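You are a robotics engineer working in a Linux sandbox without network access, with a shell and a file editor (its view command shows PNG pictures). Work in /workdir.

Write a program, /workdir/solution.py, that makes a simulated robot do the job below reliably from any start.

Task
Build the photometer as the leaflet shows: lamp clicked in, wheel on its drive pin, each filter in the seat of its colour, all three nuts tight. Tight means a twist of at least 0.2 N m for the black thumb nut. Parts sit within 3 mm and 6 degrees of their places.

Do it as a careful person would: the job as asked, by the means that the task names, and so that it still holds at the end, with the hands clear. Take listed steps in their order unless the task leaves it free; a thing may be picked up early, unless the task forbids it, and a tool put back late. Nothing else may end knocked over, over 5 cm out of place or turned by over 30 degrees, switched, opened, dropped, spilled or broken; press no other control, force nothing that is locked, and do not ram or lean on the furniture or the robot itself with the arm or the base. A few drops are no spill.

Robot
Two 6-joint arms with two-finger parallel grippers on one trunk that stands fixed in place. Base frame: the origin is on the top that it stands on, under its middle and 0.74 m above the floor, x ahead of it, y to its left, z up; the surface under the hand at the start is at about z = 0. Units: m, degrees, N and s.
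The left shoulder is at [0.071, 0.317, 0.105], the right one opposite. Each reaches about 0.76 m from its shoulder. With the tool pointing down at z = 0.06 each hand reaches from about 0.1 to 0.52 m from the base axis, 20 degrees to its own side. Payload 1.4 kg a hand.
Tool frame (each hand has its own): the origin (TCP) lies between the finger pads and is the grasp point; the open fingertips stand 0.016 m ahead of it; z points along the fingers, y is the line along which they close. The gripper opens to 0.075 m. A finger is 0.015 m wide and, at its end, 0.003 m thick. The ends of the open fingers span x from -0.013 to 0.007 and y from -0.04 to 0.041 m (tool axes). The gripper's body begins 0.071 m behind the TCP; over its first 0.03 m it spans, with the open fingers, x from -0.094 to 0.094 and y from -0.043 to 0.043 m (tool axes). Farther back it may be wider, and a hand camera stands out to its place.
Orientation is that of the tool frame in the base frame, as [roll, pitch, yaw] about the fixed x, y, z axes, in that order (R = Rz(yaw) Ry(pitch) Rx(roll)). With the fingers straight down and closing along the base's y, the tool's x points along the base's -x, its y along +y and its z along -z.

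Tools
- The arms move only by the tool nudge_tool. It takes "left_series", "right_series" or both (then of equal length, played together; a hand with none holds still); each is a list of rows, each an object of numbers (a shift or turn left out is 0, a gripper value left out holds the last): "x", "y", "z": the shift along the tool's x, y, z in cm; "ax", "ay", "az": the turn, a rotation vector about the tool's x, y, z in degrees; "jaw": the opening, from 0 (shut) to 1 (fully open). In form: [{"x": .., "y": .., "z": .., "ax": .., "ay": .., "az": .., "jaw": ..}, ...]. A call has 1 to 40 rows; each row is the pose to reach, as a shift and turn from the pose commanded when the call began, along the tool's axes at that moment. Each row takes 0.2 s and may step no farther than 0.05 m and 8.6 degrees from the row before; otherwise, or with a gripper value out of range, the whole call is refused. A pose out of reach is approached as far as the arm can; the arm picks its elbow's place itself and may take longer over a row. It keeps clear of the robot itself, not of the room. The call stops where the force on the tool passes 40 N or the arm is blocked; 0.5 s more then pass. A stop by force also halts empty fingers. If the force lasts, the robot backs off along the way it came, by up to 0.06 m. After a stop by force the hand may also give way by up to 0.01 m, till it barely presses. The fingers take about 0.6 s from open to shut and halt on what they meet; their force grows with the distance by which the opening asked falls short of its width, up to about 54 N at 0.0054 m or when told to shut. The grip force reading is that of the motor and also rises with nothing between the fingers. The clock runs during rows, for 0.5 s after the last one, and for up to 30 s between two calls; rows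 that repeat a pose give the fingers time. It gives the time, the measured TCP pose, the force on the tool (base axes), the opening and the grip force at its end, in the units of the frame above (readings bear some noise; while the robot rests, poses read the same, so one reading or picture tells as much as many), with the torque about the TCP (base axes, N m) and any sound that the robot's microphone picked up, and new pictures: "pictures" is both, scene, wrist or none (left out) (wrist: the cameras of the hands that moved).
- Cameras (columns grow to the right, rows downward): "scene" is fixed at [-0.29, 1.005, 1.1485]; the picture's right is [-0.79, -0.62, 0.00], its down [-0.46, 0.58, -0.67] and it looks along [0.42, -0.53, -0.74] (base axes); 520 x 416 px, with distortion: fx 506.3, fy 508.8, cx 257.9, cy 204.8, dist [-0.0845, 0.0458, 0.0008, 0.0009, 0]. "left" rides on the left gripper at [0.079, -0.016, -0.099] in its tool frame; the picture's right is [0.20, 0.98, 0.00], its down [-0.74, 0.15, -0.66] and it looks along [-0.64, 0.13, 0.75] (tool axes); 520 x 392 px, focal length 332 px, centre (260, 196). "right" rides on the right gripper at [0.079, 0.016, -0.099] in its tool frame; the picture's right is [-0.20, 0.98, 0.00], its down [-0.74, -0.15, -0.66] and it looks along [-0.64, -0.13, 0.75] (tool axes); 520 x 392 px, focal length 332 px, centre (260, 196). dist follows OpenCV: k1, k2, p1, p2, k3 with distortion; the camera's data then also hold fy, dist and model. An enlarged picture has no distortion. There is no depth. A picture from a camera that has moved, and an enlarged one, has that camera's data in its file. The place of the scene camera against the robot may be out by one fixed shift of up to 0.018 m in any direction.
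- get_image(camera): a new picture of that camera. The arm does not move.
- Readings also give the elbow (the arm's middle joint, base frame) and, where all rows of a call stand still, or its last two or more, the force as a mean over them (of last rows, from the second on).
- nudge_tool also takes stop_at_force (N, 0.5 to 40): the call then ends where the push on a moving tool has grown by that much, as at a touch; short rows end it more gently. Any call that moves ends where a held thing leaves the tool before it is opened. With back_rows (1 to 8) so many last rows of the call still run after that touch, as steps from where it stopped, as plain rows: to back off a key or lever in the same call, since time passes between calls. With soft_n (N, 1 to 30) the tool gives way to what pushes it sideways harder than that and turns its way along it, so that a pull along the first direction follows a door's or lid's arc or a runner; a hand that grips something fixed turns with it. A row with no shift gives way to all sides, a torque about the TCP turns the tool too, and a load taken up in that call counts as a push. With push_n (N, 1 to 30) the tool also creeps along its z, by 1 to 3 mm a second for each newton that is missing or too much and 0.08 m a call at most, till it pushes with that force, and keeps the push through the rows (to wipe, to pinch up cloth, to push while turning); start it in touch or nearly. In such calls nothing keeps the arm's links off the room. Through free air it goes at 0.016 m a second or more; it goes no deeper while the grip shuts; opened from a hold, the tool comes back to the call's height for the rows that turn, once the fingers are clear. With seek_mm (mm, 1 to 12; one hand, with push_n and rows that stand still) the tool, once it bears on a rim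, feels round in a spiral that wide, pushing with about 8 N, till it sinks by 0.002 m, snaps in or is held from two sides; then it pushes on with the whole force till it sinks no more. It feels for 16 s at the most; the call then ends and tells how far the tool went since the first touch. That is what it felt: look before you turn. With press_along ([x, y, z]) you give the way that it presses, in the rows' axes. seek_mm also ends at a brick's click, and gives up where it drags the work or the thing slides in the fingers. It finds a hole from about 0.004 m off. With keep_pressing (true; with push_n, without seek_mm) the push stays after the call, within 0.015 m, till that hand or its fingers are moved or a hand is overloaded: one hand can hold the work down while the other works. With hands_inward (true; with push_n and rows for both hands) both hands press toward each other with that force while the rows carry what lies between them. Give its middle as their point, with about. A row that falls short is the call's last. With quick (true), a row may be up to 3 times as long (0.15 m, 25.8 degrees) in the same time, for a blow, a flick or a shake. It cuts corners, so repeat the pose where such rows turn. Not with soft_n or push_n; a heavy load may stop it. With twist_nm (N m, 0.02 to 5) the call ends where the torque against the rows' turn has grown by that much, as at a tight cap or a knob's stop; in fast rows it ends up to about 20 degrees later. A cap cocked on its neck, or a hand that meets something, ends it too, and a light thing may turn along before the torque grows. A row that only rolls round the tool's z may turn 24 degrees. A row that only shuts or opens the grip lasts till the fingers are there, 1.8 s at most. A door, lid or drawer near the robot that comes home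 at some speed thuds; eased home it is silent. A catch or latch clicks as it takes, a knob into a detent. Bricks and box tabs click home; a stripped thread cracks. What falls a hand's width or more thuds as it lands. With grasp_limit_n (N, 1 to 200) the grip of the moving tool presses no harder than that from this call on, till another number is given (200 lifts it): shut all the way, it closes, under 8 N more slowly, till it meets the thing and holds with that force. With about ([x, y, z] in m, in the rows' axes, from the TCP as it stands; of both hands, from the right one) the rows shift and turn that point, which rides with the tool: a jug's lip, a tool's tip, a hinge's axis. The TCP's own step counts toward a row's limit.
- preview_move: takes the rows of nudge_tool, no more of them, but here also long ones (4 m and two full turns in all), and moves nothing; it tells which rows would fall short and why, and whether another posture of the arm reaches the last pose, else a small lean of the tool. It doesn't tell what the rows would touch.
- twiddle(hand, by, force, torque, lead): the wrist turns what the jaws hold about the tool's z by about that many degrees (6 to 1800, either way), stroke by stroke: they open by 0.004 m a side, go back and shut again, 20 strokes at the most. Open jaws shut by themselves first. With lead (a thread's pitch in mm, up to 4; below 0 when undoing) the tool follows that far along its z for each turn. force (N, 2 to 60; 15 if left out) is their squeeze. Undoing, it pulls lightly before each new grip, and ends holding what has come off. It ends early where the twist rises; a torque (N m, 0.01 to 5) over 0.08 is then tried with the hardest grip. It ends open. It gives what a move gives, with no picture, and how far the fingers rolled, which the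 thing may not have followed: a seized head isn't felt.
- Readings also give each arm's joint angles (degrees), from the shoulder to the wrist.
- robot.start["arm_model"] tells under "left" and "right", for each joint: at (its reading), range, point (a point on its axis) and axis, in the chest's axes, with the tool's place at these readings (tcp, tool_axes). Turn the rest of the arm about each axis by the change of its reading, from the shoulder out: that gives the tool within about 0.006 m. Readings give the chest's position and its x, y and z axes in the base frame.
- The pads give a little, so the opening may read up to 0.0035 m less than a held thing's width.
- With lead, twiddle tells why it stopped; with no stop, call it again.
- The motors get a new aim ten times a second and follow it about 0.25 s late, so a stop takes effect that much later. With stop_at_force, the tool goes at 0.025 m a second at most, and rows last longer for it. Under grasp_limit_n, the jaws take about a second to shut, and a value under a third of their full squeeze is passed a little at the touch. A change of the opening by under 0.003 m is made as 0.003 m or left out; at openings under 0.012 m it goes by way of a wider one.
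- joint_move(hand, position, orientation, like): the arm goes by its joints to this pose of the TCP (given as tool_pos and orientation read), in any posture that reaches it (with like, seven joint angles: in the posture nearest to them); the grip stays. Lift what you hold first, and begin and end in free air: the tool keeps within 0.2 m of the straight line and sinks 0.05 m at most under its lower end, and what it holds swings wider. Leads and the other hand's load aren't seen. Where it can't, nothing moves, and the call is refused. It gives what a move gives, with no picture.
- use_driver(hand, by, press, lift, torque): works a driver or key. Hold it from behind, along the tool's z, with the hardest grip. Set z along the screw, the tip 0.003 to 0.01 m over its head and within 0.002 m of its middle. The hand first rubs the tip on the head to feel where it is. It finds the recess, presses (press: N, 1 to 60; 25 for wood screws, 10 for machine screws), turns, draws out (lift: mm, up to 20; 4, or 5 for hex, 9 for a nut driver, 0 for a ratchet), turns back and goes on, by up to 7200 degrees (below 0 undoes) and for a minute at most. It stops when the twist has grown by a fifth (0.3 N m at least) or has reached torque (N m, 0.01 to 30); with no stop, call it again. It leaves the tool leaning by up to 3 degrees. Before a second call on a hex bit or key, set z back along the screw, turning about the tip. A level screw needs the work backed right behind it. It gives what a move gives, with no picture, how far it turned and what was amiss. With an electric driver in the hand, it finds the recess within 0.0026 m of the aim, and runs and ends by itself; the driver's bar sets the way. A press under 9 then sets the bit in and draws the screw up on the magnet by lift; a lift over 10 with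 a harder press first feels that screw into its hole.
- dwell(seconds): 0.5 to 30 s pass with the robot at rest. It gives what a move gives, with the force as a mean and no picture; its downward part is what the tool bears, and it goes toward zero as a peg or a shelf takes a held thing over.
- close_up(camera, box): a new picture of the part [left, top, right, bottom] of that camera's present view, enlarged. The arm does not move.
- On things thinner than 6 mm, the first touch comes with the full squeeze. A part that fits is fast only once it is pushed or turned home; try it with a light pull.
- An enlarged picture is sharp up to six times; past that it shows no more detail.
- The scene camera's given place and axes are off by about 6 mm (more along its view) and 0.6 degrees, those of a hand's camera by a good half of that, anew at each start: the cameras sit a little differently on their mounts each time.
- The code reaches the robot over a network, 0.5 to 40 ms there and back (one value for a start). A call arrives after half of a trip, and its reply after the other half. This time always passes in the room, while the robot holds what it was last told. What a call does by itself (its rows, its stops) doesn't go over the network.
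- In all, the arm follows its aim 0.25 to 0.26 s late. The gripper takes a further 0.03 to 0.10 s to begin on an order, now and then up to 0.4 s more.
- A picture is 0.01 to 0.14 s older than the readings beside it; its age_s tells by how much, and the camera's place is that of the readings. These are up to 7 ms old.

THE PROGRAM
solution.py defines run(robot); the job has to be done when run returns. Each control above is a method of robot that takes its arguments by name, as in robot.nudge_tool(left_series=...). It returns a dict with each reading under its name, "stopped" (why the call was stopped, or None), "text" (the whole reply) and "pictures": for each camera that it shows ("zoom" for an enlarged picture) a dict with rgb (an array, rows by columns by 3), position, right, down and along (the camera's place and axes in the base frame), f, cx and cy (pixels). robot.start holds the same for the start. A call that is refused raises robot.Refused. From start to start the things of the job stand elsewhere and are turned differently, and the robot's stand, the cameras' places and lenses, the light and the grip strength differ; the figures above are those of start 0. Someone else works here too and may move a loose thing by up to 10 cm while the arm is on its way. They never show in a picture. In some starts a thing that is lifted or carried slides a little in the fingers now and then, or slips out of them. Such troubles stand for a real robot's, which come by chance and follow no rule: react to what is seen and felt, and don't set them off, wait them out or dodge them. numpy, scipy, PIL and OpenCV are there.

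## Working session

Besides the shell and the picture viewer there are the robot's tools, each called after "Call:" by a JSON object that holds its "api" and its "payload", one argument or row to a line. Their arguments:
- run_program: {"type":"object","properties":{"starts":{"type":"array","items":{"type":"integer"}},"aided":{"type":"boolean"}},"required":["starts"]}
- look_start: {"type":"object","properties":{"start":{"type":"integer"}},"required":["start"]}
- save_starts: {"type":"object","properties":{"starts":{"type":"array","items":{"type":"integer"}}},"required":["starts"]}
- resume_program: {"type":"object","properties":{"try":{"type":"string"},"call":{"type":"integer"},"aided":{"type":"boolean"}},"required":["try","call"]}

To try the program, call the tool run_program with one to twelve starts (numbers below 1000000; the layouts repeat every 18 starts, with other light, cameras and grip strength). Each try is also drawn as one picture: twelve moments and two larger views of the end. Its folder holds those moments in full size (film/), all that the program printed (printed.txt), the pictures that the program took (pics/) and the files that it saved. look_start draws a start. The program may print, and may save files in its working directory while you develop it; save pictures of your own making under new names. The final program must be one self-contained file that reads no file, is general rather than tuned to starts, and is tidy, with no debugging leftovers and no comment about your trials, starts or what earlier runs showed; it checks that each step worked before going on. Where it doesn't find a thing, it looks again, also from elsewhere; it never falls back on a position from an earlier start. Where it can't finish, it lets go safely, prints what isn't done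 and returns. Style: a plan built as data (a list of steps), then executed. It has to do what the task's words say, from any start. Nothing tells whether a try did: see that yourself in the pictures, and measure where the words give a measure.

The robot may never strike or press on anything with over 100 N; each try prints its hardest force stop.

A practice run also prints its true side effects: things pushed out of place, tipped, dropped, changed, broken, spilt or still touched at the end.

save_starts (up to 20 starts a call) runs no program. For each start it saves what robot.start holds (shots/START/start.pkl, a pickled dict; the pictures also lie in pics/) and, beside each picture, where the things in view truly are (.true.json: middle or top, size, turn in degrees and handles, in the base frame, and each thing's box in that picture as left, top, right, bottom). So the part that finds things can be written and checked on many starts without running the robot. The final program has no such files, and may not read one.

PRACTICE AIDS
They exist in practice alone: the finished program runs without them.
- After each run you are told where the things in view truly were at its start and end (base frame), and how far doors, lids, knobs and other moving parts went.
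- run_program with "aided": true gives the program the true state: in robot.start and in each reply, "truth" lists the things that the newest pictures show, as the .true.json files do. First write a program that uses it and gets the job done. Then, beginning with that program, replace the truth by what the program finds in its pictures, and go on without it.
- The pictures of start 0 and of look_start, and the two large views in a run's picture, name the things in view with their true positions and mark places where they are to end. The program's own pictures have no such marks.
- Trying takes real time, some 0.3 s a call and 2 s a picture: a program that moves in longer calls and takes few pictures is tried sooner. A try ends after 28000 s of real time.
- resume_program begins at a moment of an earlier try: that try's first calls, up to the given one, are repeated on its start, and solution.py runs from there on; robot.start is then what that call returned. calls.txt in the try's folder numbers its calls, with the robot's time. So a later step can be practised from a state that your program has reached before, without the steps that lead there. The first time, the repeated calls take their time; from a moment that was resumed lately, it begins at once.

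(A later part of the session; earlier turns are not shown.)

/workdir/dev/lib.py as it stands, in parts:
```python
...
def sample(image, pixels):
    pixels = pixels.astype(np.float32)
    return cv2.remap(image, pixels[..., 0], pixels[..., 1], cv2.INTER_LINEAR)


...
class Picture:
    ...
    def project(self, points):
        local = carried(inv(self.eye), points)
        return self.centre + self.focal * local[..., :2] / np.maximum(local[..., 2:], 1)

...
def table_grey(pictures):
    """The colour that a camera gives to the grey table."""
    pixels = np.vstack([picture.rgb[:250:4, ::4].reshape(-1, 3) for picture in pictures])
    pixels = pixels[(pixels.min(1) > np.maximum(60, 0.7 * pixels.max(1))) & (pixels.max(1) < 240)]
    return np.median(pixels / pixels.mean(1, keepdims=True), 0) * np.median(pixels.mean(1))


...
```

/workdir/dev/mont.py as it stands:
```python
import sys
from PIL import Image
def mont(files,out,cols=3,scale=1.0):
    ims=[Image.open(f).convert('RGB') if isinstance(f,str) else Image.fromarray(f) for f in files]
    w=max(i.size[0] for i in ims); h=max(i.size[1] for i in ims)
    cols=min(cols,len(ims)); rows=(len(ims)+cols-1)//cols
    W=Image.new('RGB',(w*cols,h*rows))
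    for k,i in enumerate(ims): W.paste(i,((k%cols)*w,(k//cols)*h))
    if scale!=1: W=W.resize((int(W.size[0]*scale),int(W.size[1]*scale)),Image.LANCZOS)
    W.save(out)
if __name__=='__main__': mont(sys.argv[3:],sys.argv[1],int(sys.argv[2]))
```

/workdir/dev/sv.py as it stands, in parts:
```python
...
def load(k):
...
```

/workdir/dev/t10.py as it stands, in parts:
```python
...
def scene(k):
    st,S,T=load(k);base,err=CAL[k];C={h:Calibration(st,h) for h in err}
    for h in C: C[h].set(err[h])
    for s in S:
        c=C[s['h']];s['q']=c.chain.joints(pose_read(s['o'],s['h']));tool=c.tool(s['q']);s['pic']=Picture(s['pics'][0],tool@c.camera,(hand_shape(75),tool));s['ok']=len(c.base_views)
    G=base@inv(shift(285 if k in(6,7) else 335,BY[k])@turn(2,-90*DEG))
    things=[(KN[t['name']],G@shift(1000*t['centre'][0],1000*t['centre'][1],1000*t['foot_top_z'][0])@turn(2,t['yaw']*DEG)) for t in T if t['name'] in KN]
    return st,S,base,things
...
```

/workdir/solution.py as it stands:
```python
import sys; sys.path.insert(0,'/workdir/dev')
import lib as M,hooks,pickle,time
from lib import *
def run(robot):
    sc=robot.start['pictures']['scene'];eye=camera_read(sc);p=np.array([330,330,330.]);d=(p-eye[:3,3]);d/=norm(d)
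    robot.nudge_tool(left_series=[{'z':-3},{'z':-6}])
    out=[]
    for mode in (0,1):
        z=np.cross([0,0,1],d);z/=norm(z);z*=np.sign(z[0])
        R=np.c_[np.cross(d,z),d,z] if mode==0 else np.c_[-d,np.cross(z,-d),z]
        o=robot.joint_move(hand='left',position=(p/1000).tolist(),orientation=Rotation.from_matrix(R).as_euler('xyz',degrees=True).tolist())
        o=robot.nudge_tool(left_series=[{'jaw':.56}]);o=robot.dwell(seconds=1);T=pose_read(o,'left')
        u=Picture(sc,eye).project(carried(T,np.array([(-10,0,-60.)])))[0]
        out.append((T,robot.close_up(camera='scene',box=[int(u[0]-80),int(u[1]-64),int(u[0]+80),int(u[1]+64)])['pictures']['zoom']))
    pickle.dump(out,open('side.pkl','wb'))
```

```bash
cd /workdir/runs; for r in 020_start27 021_start27 022_start27; do echo == $r; grep -v fit $r/log.txt | tail -22 | cut -c1-230; done; cat 021_start27/solution.py | head -50
```

```text
== 020_start27
#225 308s r run<<module> 1 p[341.8 -77.3 105.8] F[4.  2.6 1.4] T[-0.05, -0.01, -0.04] o24.9 
[ 0.1 -0.3  8.7  0.  -0.3 19.8] [ 39.4  22.8  80.6  70.8  -3.9 -24.6]
#226 309s r run<<module> 1 p[342.3 -76.7 106.7] F[-1.8 -1.  -1. ] T[-0.03, -0.07, -0.03] o24.9 
[ 0.5 -0.4  9.6  0.  -0.4 26.7] [ 39.7  22.8  80.4  71.4  -4.9 -31.2]
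#227 310s r run<<module> 1 p[342.3 -76.  105.7] F[3.2 2.1 0.9] T[0.01, -0.05, -0.03] o24.9 
[ 0.8 -0.1  8.7  0.  -0.4 33.7] [ 40.   22.8  80.6  71.7  -6.  -37.9]
#228 311s r run<<module> 1 p[342.2 -75.9 105.7] F[4.6 3.5 0.3] T[-0.01, 0.01, -0.06] o24.9 
[ 0.5 -0.1  8.7 -0.1 -0.4 41.2] [ 40.2  22.5  80.9  72.3  -6.8 -45.1]
#229 312s r run<<module> 1 p[342.2 -75.3 106.3] F[-2.8 -2.7 -3.2] T[0.02, -0.02, -0.03] o24.9 
[ 0.7  0.   9.3 -0.1 -0.4 47.7] [ 40.5  22.6  80.6  73.4  -7.6 -51.4]
#230 312s r run<<module> 1 p[342.1 -75.1 105.3] F[4.1 3.7 1.5] T[-0.02, -0.07, 0.0] o24.9 
[ 0.7 -0.   8.3 -0.2 -0.5 54.9] [ 40.6  22.3  81.2  73.8  -8.3 -58.4]
#231 313s r run<<module> 1 p[341.9 -74.8 106.2] F[-1.3 -1.2 -3.4] T[0.05, -0.03, -0.08] o24.9 
[ 0.5  0.1  9.2 -0.2 -0.3 61.8] [ 40.8  22.4  81.   75.2  -8.8 -65.2]
#232 314s r run<<module> 1 p[341.6 -74.5 106.3] F[-2.7 -2.1 -2.3] T[-0.03, -0.1, -0.08] o24.9 
[ 0.4  0.3  9.3 -0.  -0.3 68.8] [ 40.9  22.4  80.8  76.4  -9.4 -72.1]
#233 314s r run<<module> 1 p[341.9 -74.5 105.2] F[4.4 3.7 0.9] T[0.02, -0.03, -0.05] o24.9 
[ 0.4 -0.4  8.3 -0.1 -0.5 75.6] [ 40.9  22.2  81.4  77.1  -9.8 -79.2]
#234 315s r run<<module> 1 p[341.4 -74.  105.2] F[ 1.9  0.9 -0.4] T[-0.03, -0.06, -0.04] o24.9 
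[ 0.4 -0.   8.3 -0.1 -0.3 83.4] [ 41.1  22.2  81.4  78.5  -9.9 -86.8]
#235 316s r run<<module> 1 p[340.9 -74.  106.2] F[-2.2 -1.3 -3.1] T[-0.01, -0.07, 0.0] o24.9 
[ 0.1  0.   9.3 -0.2 -0.3 89.9] [ 41.1  21.9  81.5  79.7  -9.9 -93.5]
== 021_start27
#223 315s r run<<module> 1 p[342.5 -76.3 103.9] F[-1.4  0.9  1.5] T[-0.15, -0.16, -0.5] o25.8 
[ 0.3  3.7  8.   1.  -0.4 17.4]
#224 316s r run<<module> 1 p[343.  -76.6 103.8] F[-1.4 -0.4 -1.1] T[-0.11, -0.18, -0.3] o25.8 
[ 0.4  3.1  7.8  0.8 -0.4 26.2]
#225 316s r run<<module> 1 p[342.7 -76.5 103.8] F[-2.3 -1.1  0.1] T[-0.1, -0.17, -0.17] o25.8 
[-0.3  2.9  7.8  0.8 -0.4 32.6]
#226 317s r run<<module> 1 p[343.  -76.9 103.8] F[-7.  -3.4 -2.2] T[-0.05, -0.17, -0.22] o25.2 
[-0.3  2.2  7.8  0.6 -0.3 40. ]
#227 318s r run<<module> 1 p[342.7 -76.5 103.8] F[3.7 5.  4.6] T[-0.18, -0.05, -0.65] o24.9 
[-0.8  2.4  7.8  1.  -0.3 45.2]
#228 319s r run<<module> 1 p[342.5 -76.  103.6] F[2.1 4.  3.3] T[-0.01, -0.24, -0.55] o25.5 
[-1.2  2.6  7.6  1.  -0.3 51.9]
#229 320s r run<<module> 1 p[342.4 -76.6 103.4] F[-0.6  0.3  0.5] T[0.0, -0.2, -0.37] o25.8 
[-1.5  1.4  7.4  0.6 -0.1 60.1]
#230 321s r run<<module> 1 p[343.  -77.2 103.3] F[-0.5 -0.1  1. ] T[-0.04, -0.14, -0.23] o25.8 
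[-0.9  0.4  7.3  0.6 -0.1 67.4]
#231 322s r run<<module> 1 p[342.7 -76.  103.1] F[-0.4  0.   0.1] T[0.04, -0.14, -0.17] o25.2 
[-1.3  1.1  7.1  0.5 -0.1 75.7]
#232 323s r run<<module> 1 p[342.1 -75.2 103.4] F[-1.   1.7  0.1] T[-0.15, -0.12, -0.54] o24.9 
[-2.   1.7  7.4  0.9 -0.2 80.8]
#233 323s r run<<module> 1 p[341.8 -74.6 103.2] F[-0.5  0.7 -0.6] T[0.07, -0.11, -0.53] o25.5 
[-2.3  2.   7.2  0.9 -0.1 86.9]
== 022_start27
[  0.3  -0.8   7.9   0.2   0.  -46.4]
#228 318s r run<<module> 1 p[337.9 -79.9 103.6] F[3.2 3.6 6.1] T[-0.14, 0.02, 0.08] o25.2 
[  0.2  -0.7   7.7   0.2   0.  -53.3]
#229 319s r run<<module> 1 p[337.5 -79.7 103.5] F[4.3 3.2 5.2] T[-0.25, 0.13, 0.03] o25.2 
[  0.2  -0.8   7.6   0.2   0.  -60.4]
#230 319s r run<<module> 1 p[337.2 -79.4 103.5] F[4.1 3.8 5. ] T[-0.24, 0.1, 0.07] o25.2 
[  0.2  -0.8   7.6   0.3   0.1 -67.4]
#231 320s r run<<module> 1 p[336.6 -78.7 103.5] F[-1.5  0.  -1. ] T[-0.42, 0.25, -0.08] o25.2 
#232 321s r run<<module> 1 p[336.8 -78.6 103.7] F[-4.1 -1.9 -1.8] T[-0.4, 0.29, -0.07] o25.2 
#233 322s r run<<module> 1 p[337.  -78.5 103.6] F[-2.4 -1.7 -0.9] T[-0.44, 0.33, -0.1] o25.2 
#234 322s r run<<module> 1 p[337.3 -78.9 103.6] F[2.6 2.5 3.4] T[-0.4, 0.27, -0.07] o25.2 
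#235 323s r run<<module> 1 p[337.9 -79.3 103.4] F[2.3 3.3 4.4] T[-0.43, 0.19, -0.07] o25.2 
#236 324s r run<<module> 1 p[338.8 -79.6 103.6] F[-0.2  1.1 -0.5] T[-0.39, 0.2, -0.09] o25.2 
#237 324s r run<<module> 1 p[339.3 -79.5 103.5] F[-4.1 -2.7 -1.2] T[-0.16, -0.08, -0.02] o25.2 
#238 325s r run<<module> 1 p[339.6 -79.3 103.7] F[ 0.7  0.9 -0.3] T[-0.35, 0.1, -0.06] o25.2 
#239 326s r run<<module> 1 p[340.  -79.3 103.6] F[2.7 1.8 4.6] T[-0.12, -0.06, -0.06] o25.2 
#240 326s r run<<module> 1 p[340.4 -79.  103.7] F[-1.8 -1.   2.2] T[-0.21, 0.08, -0.03] o25.2 
#241 327s r run<<module> 1 p[341.2 -78.9 103.8] F[-2.8 -1.5 -0.3] T[-0.03, -0.05, -0.05] o25.2 
#242 328s r run<<module> 1 p[341.3 -78.2 103.6] F[3.3 2.5 5.4] T[0.08, -0.02, -0.09] o25.2 
#243 329s r run<<module> 1 p[341.5 -78.  103.6] F[4.  3.9 6.7] T[0.03, -0.05, -0.04] o25.2 
#244 330s r run<<module> 1 p[341.7 -77.7 103.7] F[3.2 2.7 6.7] T[0.02, 0.02, -0.06] o25.2 
#245 330s r run<<module> 1 p[341.9 -77.4 103.9] F[2.3 2.  3.5] T[0.02, -0.04, -0.05] o25.2 
import sys; sys.path.insert(0,'/workdir/dev')
import lib as M,hooks,pickle,time
from lib import *
def off(T): d=twist_of(T);d[3:]/=DEG;return d
def run(robot):
    r=hooks.Dev(robot,M);b,_=hooks.load(r,M,'019_start27/ck/3.pkl');r.n=220
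    arm=b.arms[1];arm.aim=pose_read(arm.reply,'right')
    place=shift(338.8,-59.9,75.6);grip=inv(shift(z=7.9)@place)@arm.tool
    def rows(z,a,c,st=7.9): return list(arm.calibration.joints(shift(z=z)@place@turn(2,np.linspace(a,c,int(abs(a-c)/st)+2)[1:]*DEG)@grip))
    for a in range(0,90,7):
        arm.play(rows(8.5,a,a+7),touching=True);r.say(off(inv(place)@arm.tool@inv(grip)))
```

```bash
cd /workdir/runs; for r in 017_start22 018_start22; do echo == $r; grep -v fit $r/log.txt | tail -32 | cut -c1-200; done | cut -c1-170; tail -12 018_start22/solution.py
```

```text
== 017_start22
#282 411s r run<<module> 12 p[336.5  39.2 105.7] F[4.2 5.3 0.6] T[0.03, -0.07, -0.04] o35.0 {'quick': True}
#283 412s r run<<module> 1 p[333.9  36.5 105.4] F[-4.4 -4.9 -1.3] T[-0.02, 0.01, -0.07] o25.5 {'grasp_limit_n': 20}
#284 417s r run<<module> 21 p[334.2  34.1 105. ] F[-5.4 -6.8 -3.1] T[0.17, -0.05, 0.07] o25.5 {'twist_nm': 0.25}
8 seen [-0.5 -0.5  3.5 -0.1 -0.   0.7] -78.05751676687227
#287 418s r run<<module> 1 p[333.9  35.1 105.3] F[5.  5.6 1.4] T[-0.09, 0.03, 0.05] o35.4 
#288 421s r run<<module> 12 p[336.3  39.3 105.8] F[2.6 4.2 0.9] T[0.0, -0.05, 0.0] o35.4 {'quick': True}
#289 422s r run<<module> 1 p[333.5  36.9 104.5] F[-6.4 -7.8 -3.5] T[0.17, -0.15, -0.05] o25.8 {'grasp_limit_n': 20}
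#290 427s r run<<module> 21 p[334.   33.9 103.9] F[4.5 5.2 2.2] T[-0.02, 0.02, 0.02] o25.5 {'twist_nm': 0.25}
9 seen [-0.5 -0.5  3.  -0.2 -0.2  0.5] -77.82327220060213
#293 428s r run<<module> 1 p[334.   34.7 104. ] F[-0.6 -1.6 -2.6] T[-0.06, 0.0, 0.04] o35.7 
#294 431s r run<<module> 12 p[335.7  40.  105.1] F[-0.2 -0.3 -1.2] T[0.01, -0.04, -0.07] o35.7 {'quick': True}
#295 432s r run<<module> 1 p[333.3  37.3 104.5] F[-5.  -5.5 -2.2] T[0.0, -0.02, 0.01] o25.8 {'grasp_limit_n': 20}
#296 437s r run<<module> 21 p[333.3  34.4 104.2] F[6.3 6.7 2.4] T[-0.12, 0.14, 0.09] o25.8 {'twist_nm': 0.25}
10 seen [-0.5 -0.5  2.4  0.  -0.1  0.5] -77.90309100337426
#299 439s r run<<module> 1 p[334.   34.8 104.7] F[2.5 2.3 0.7] T[-0.05, 0.02, 0.05] o35.0 
#300 442s r run<<module> 12 p[336.1  39.9 104.4] F[4.5 6.1 1.9] T[0.05, -0.04, -0.08] o35.0 {'quick': True}
#301 443s r run<<module> 1 p[333.7  36.9 104.1] F[-4.9 -6.  -2.1] T[0.08, -0.16, -0.03] o25.2 {'grasp_limit_n': 20}
#302 448s r run<<module> 21 p[333.7  34.4 103.4] F[ 0.4 -1.  -0.8] T[0.29, -0.18, 0.11] o25.2 {'twist_nm': 0.25}
11 seen [-0.5 -0.6  1.8 -0.3 -0.   0.4] -77.69355520354374
#305 449s r run<<module> 1 p[333.   35.4 103.4] F[ 0.7 -0.7 -0.4] T[-0.08, 0.02, 0.03] o35.0 
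#306 452s r run<<module> 12 p[335.8  39.6 104.1] F[-1.1 -0.7 -1.4] T[0.0, -0.09, -0.04] o35.0 {'quick': True}
#307 453s r run<<module> 1 p[333.3  37.4 103.3] F[-3.3 -6.2 -0.9] T[0.0, -0.01, -0.04] o25.8 {'grasp_limit_n': 20}
== checkpoint nut12 call 307 t=453 wall=223
#308 458s r run<<module> 21 p[334.1  34.  102.8] F[-1.4 -2.3  0.2] T[0.13, -0.03, 0.07] o25.8 {'twist_nm': 0.25}
12 seen [-0.5 -0.5  1.3 -0.2 -0.   0.6] -77.8340660394577
#311 459s r run<<module> 1 p[333.7  35.  103. ] F[-0.3 -1.1 -1.7] T[-0.07, 0.0, 0.06] o35.0 
#312 462s r run<<module> 12 p[335.9  39.1 103. ] F[4.6 4.4 1.8] T[0.02, -0.09, -0.01] o35.0 {'quick': True}
#313 463s r run<<module> 1 p[333.6  36.6 103.1] F[0.5 0.5 0.2] T[-0.01, 0.02, -0.06] o25.8 {'grasp_limit_n': 20}
== checkpoint nut13 call 313 t=463 wall=246
#314 466s r run<<module> 21 p[335.3  35.3 102.5] F[0.3 0.1 0.3] T[-0.01, -0.08, -0.16] o25.8 {'twist_nm': 0.25} stopped in row 10 (right hand): the torque grew by the amo
13 seen [-1.2  0.1  1.1  0.1  0.  -0.1] 12.417288113035745
== checkpoint tight call 316 t=466 wall=256
== 018_start22
#350 492s r go<run 1 p[349.2  33.5 104.3] F[ 3.9 -0.6  0.9] T[-0.08, -0.06, -0.06] o0.0 
>> -60 -61.4 -0.06 38.8 []
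#351 493s r go<run 1 p[349.2  33.7 104.2] F[6.1 2.4 5.1] T[-0.1, -0.01, -0.04] o0.0 
>> -56 -57.2 -0.04 39.0 []
#352 494s r go<run 1 p[349.1  33.9 104.7] F[8.  3.6 4.7] T[-0.12, -0.02, -0.06] o0.0 
>> -52 -53.5 -0.06 38.7 []
#353 495s r go<run 1 p[349.2  34.2 104.3] F[-1.5 -6.5 -3.3] T[-0.04, -0.11, -0.03] o0.0 
>> -48 -49.2 -0.03 38.6 []
#354 495s r go<run 1 p[349.5  35.1 104.5] F[7.4 3.7 6. ] T[-0.09, 0.01, -0.06] o0.0 
>> -44 -45.4 -0.06 38.3 []
#355 496s r go<run 1 p[349.3  35.4 104.4] F[ 2.9 -1.9  4.3] T[-0.06, -0.01, -0.06] o0.0 
>> -40 -41.2 -0.06 38.8 []
#356 497s r go<run 1 p[349.3  35.6 104.4] F[-1.  -6.  -3.9] T[-0.05, -0.1, -0.04] o0.0 
>> -36 -37.2 -0.04 38.6 []
#357 498s r go<run 1 p[349.2  35.9 104.4] F[ 2.4 -1.6 -2.2] T[-0.07, -0.05, -0.09] o0.0 
>> -32 -32.8 -0.09 38.5 []
#358 498s r go<run 1 p[349.4  36.4 104.3] F[ 2.4 -3.4 -1.5] T[0.0, 0.01, -0.02] o0.0 
>> -28 -29.0 -0.02 38.3 []
#359 499s r go<run 1 p[349.6  36.7 104.4] F[-1.4 -5.3 -4.4] T[0.01, -0.13, -0.04] o0.0 
>> -24 -25.2 -0.04 38.7 []
#360 500s r go<run 1 p[349.4  37.3 104.8] F[5.8 2.9 2.7] T[-0.06, -0.03, -0.07] o0.0 
>> -20 -20.9 -0.07 39.2 []
#361 501s r go<run 1 p[349.4  37.7 104.6] F[6.  2.8 3.5] T[-0.1, -0.02, -0.07] o0.0 
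>> -16 -17.0 -0.07 38.1 []
#362 501s r go<run 1 p[349.2  38.  104.3] F[ 3.9 -0.4  1.1] T[-0.08, -0.03, -0.05] o0.0 
>> -12 -13.0 -0.05 38.3 []
#363 502s r go<run 1 p[349.2  38.4 104.4] F[ 3.2 -0.2  1.9] T[-0.05, -0.06, -0.05] o0.0 
>> -8 -8.9 -0.05 38.8 []
#364 503s r go<run 1 p[349.3  39.  104.5] F[2.3 0.5 1.4] T[-0.09, -0.05, -0.07] o0.0 
>> -4 -4.9 -0.07 38.6 []
#365 504s r go<run 1 p[349.1  39.4 104.4] F[-1.8 -6.4 -3. ] T[-0.05, -0.06, -0.06] o0.0 
>> 0 -0.7 -0.06 39.0 []
    r=hooks.Dev(robot,M);b,(side,z,place)=hooks.load(r,M,'017_start22/ck/nut13.pkl')
    step=PLAN[3];arm=b.arms[1]
    grip=inv(arm.held.pose);out=[]
    def rows(z,a,c,st=7.9): return list(arm.calibration.joints(shift(z=z)@place@turn(2,np.linspace(a,c,int(abs(a-c)/st)+2)[1:]*DEG)@grip))
    def go(a,c,**k):
        arm.play(rows(z,a,c),touching=True,**k)
        r.say('>>',c,round(yaw_of(inv(place)@arm.tool@inv(grip))/DEG,1),arm.reply['right_ft_torque'][2],arm.reply['right_grasp_force'],[l for l in arm.reply['text'].split('\n') if 'heard' in l or 'stopped' in l])
    go(80,40)
    for a in range(40,-30,-4): go(a,a-4)
    arm.play(rows(z,-32,-32),0,touching=True,grasp_limit_n=200)
    for a in range(-32,-80,-4): go(a,a-4)
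    for a in range(-80,0,4): go(a,a+4)
```

```bash
cd /workdir/runs; grep '^>>' 018_start22/log.txt | head -32 | tr '\n' ';'; echo; grep '#314' 017_start22/log.txt; cat 018_start22/printed.txt | tail -5; tail -3 018_start22/calls.txt
```

```text
>> 40 41.7 0.07 19.5 [];>> 36 37.3 0.09 19.6 [];>> 32 33.6 0.15 19.2 [];>> 28 29.8 0.2 18.8 [];>> 24 25.9 0.2 19.0 [];>> 20 22.2 0.24 19.2 [];>> 16 18.6 0.28 19.7 [];>> 12 14.9 0.39 19.4 [];>> 8 10.8 0.37 20.0 [];>> 4 7.0 0.3 21.3 [];>> 0 2.6 0.28 21.2 [];>> -4 -1.7 0.24 20.6 [];>> -8 -5.9 0.18 20.0 [];>> -12 -10.4 0.16 16.7 [];>> -16 -13.4 0.37 16.6 [];>> -20 -16.9 0.41 16.8 [];>> -24 -21.0 0.34 16.4 [];>> -28 -25.0 0.36 17.4 [];>> -32 -29.3 0.32 17.8 [];>> -36 -30.4 0.84 47.6 [];>> -40 -35.3 0.21 47.2 [];>> -44 -41.3 0.35 41.8 [];>> -48 -45.5 0.39 40.7 [];>> -52 -48.5 0.61 48.6 [];>> -56 -51.5 0.7 48.9 [];>> -60 -60.1 -0.02 38.9 ['stopped in row 1 (right hand): the held thing left the tool; the commanded pose is now the measured one'];>> -64 -63.1 0.08 38.6 [];>> -68 -67.1 0.04 39.0 [];>> -72 -71.0 0.07 38.9 [];>> -76 -75.2 0.07 38.9 [];>> -80 -78.9 0.06 38.3 [];>> -76 -77.6 -0.05 37.9 [];
#314 466s r run<<module> 21 p[335.3  35.3 102.5] F[0.3 0.1 0.3] T[-0.01, -0.08, -0.16] o25.8 {'twist_nm': 0.25} stopped in row 10 (right hand): the torque grew by the amount asked; the commanded pose is now the measured one
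363 502.0 s nudge_tool
364 502.8 s nudge_tool
365 503.5 s nudge_tool
```

```bash
cd /workdir/dev; python3 - <<'E'
import pickle,numpy as np
T=pickle.load(open('truth.pkl','rb'))
names=sorted({t['name'] for k in T for t in (T[k].values() if isinstance(T[k],dict) else T[k])});print(names)
BY=[200,-100,50,200,0,-100,250,0,-300,-100,-200,200,-100,300,-100,0,200,200]
for k in T:
    L=T[k].values() if isinstance(T[k],dict) else T[k]
    print(k,BY[k],[(t['name'].split()[-1],int(1000*t['centre'][0]),int(1000*t['centre'][1]),int(t['yaw'])) for t in L if any(w in t['name'] for w in('wheel','bridge','standard','hood','leaf','tray'))])
E
cat foot.py | head -30; cat sv.py
```

```text
['black sensor hood', 'black thumb nut', 'blue colour filter', 'blue vial bridge', 'brass lamp plug', 'brown standard vial', 'filter wheel', 'green colour filter', 'leaflet', 'orange colour filter', 'pen', 'pencil', 'photometer base', 'purple colour filter', 'red colour filter', 'spacer tube', 'steel parts tray', 'teal colour filter', 'tissue box', 'white colour filter', 'white lamp diffuser', 'yellow colour filter']
0 200 [('wheel', 441, 468, -36), ('bridge', 463, -283, 89), ('vial', 500, -63, -14), ('hood', 361, 668, 41)]
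1 -100 [('wheel', 438, 147, -33), ('bridge', 421, -309, -7), ('vial', 486, -372, -98), ('hood', 136, 68, -43)]
2 50 [('wheel', 448, 318, 2), ('bridge', 221, -389, 80), ('vial', 477, -15, -90), ('hood', 161, 418, 10)]
3 200 [('wheel', 443, 450, -35), ('bridge', 541, -21, 110), ('vial', 407, -213, -144), ('hood', 490, 622, -27)]
4 0 [('wheel', 460, 253, -46), ('bridge', 591, -277, -49), ('vial', 473, -198, 120), ('hood', 216, 435, -23)]
5 -100 [('wheel', 381, 118, 11), ('bridge', 441, -344, -12), ('vial', 536, -397, -100), ('hood', 450, 313, -89), ('tray', 267, -401, -75), ('tray', 173, 142, -85)]
6 250 [('wheel', 449, 474, -5), ('bridge', 441, 105, -176), ('vial', 82, 147, 159), ('hood', 364, 600, -105)]
7 0 [('wheel', 419, 363, -79), ('bridge', 439, 14, 23), ('vial', 404, -113, -6), ('hood', 162, 438, 1)]
8 -300 [('wheel', 396, -76, -39), ('bridge', 126, -560, 170), ('vial', 543, -602, -85), ('hood', 450, 62, -106)]
9 -100 [('wheel', 447, 248, 90), ('bridge', 494, -376, 125), ('hood', 278, 366, -164), ('tray', 276, -379, -89), ('tray', 248, 159, -92), ('vial', 130, -397, -133)]
10 -200 [('wheel', 422, 63, -70), ('bridge', 477, -443, 24), ('vial', 44, -457, 15), ('hood', 320, 245, 125)]
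11 200 [('wheel', 477, 452, -175), ('vial', 545, -110, 32), ('hood', 478, 606, -129), ('bridge', 433, -6, 180)]
12 -100 [('wheel', 468, 182, 1), ('bridge', 513, -539, -73), ('vial', 98, -466, -100), ('hood', 224, 375, 160)]
13 300 [('wheel', 475, 738, 97), ('bridge', 490, 183, -177), ('vial', 516, -139, 115), ('hood', 124, 456, 146)]
14 -100 [('wheel', 445, 105, 81), ('bridge', 94, -123, 16), ('vial', 498, -500, 132), ('hood', 189, 320, -136), ('tray', 275, -375, -86), ('tray', 276, 150, -88)]
15 0 [('wheel', 517, 367, -78), ('bridge', 484, -319, 32), ('vial', 183, -247, -12), ('hood', 510, 56, 56), ('tray', 302, -291, -81), ('tray', 293, 287, -91)]
16 200 [('wheel', 431, 447, 78), ('bridge', 432, 1, -98), ('vial', 112, 20, -168), ('hood', 498, 247, -3), ('tray', 199, 451, -94), ('leaflet', 662, 119, -98), ('tray', 253, -53, -86)]
17 200 [('wheel', 403, 460, -26), ('bridge', 109, 31, 170), ('vial', 466, 78, -112), ('hood', 317, 682, -129)]
import pickle,numpy as np,cv2
from k1 import *
from ba import FM
np.set_printoptions(precision=2,suppress=True,linewidth=170)
S=pickle.load(open('/workdir/shots/7/start.pkl','rb'))
h='right';c=Chain(S['arm_model'][h],S['chest position']);p=S['pictures'][h]
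E=inv(reading(S,h))@pose(np.c_[p['right'],p['down'],p['along']],1000*np.array(p['position']))
ims=[]
for q in ([0,-10,75,85,0,110],[0,-10,75,85,0,-110],[0,-10,75,85,-20,-110],[0,-10,75,85,20,-110],[0,-15,85,85,0,-110],[0,-15,85,85,20,-110],[0,-10,100,87,0,0],[0,-15,85,87,0,0]):
    T=c.fk(np.radians(q));C=T@E
    xs,ys=np.meshgrid(np.arange(-100,900,3),np.arange(150,-750,-3));P=np.stack([xs,ys,0*xs,0*xs+1],-1)@inv(C).T
    u=260+331.6*P[...,0]/P[...,2];v=196+331.6*P[...,1]/P[...,2];ok=(P[...,2]>0)&(u>0)&(u<519)&(v>0)&(v<391)
    ok&=FM[h][np.clip(v,0,391).astype(int),np.clip(u,0,519).astype(int)]==0
    d=np.linalg.norm(P[...,:3],axis=-1);im=np.zeros(u.shape+(3,),np.uint8);im[ok]=cv2.applyColorMap(np.clip((d-300)/2,0,255).astype(np.uint8),cv2.COLORMAP_JET)[ok]
    f=lambda P:(int((P[0]+100)/3),int((150-P[1])/3))
    for r in(100,300,500):cv2.circle(im,f([60,-300]),r//3,(255,255,255))
    cv2.circle(im,f(C[:2,3]),4,(255,0,255),-1);cv2.circle(im,f(T[:2,3]),4,(255,255,255),-1);cv2.putText(im,str(q),(2,12),0,.4,(255,255,255))
    print(q,T[:3,3],C[:3,3]);ims.append(im)
from mont import mont
mont(ims,'/workdir/v/a.png',4)
import pickle,glob,numpy as np
from k1 import *
def path(k): return glob.glob(f'/workdir/runs/0[01][09]_start{18+k}/log.pkl')[0]
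def load(k):
    L=pickle.load(open(path(k),'rb'));S=[];last=L[0][2];T={}
    for n,a,o in L:
        if 'left_tool_pos' in o: last=o
        tr=o.get('truth')
        if tr:
            for t in (tr if isinstance(tr,list) else tr.get('things',[])): T[(t['name'],tuple(t['centre']))]=t
        if n=='get_image' and a['camera']!='scene': S.append(dict(h=a['camera'],o=last,pics=[o['pictures'][a['camera']]]))
        if n=='close_up' and S: S[-1]['pics'].append(o['pictures']['zoom'])
    return L[0][2],S,list(T.values())
if __name__=='__main__':
    TT={}
    for k in range(18):
        st,S,T=load(k);TT[k]=T
        print(k,len(T),[(t['centre'][:2],t['yaw']) for t in T if 'base' in t['name']],sorted(set(t['name'] for t in T if not any(w in t['name'] for w in('filter','spacer','nut','lamp','vial','hood','tray','base')))))
    pickle.dump(TT,open('truth.pkl','wb'))
```

```bash
cd /workdir/dev; cat > t17.py <<'E'
from t10 import *
from mont import mont
T=pickle.load(open('truth.pkl','rb'));print([t for t in T[16] if t['name']=='leaflet'])
ims=[];ims2=[]
for k in map(int,sys.argv[1:]):
    st,S,base,things=scene(k)
    G=np.stack(np.meshgrid(np.arange(800,-50,-4.),np.arange(800,-800,-4.),[0.],indexing='ij'),-1)[:,:,0]
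    L=[];PL=[]
    for h in('left','right'):
        P=[s['pic'] for s in S if s['h']==h];g=table_grey(P)
        for p in P:
            p.grey=g;px=p.project(G);seen=sample(p.clear,px)>.9;c=sample(p.rgb/np.float32(g),px);c[~seen]=np.nan;L.append(c)
            hue,sat,br=p.hsv;e=cv2.blur(norm(p.edges,axis=2),(5,5))
            pl=sample(np.float32((e<.3)&(sat<.12)&(br>.55)&(br<1.25)),px);pl[~seen]=np.nan;PL.append(pl)
    m=np.nan_to_num(np.nanmedian(L,0));ims.append(np.clip(m*130,0,255).astype('uint8'))
    b=np.nan_to_num(np.nanmean(PL,0));ims.append(np.dstack([b*255]*3).astype('uint8'))
mont(ims,'/workdir/v/a.png',4)
E
sed -i '1i import sys' t17.py; python3 t17.py 4 15 16 3 13 11 9 0 2>&1 | grep -v -i warn | cut -c1-300
```

```text
  m=np.nan_to_num(np.nanmedian(L,0));ims.append(np.clip(m*130,0,255).astype('uint8'))
  b=np.nan_to_num(np.nanmean(PL,0));ims.append(np.dstack([b*255]*3).astype('uint8'))
[{'name': 'leaflet', 'centre': [0.662, 0.119, 0.133], 'size': [0.42, 0.193, 0.265], 'yaw': -98.0, 'tilt': 0, 'foot_top_z': [0.0, 0.265]}]
```

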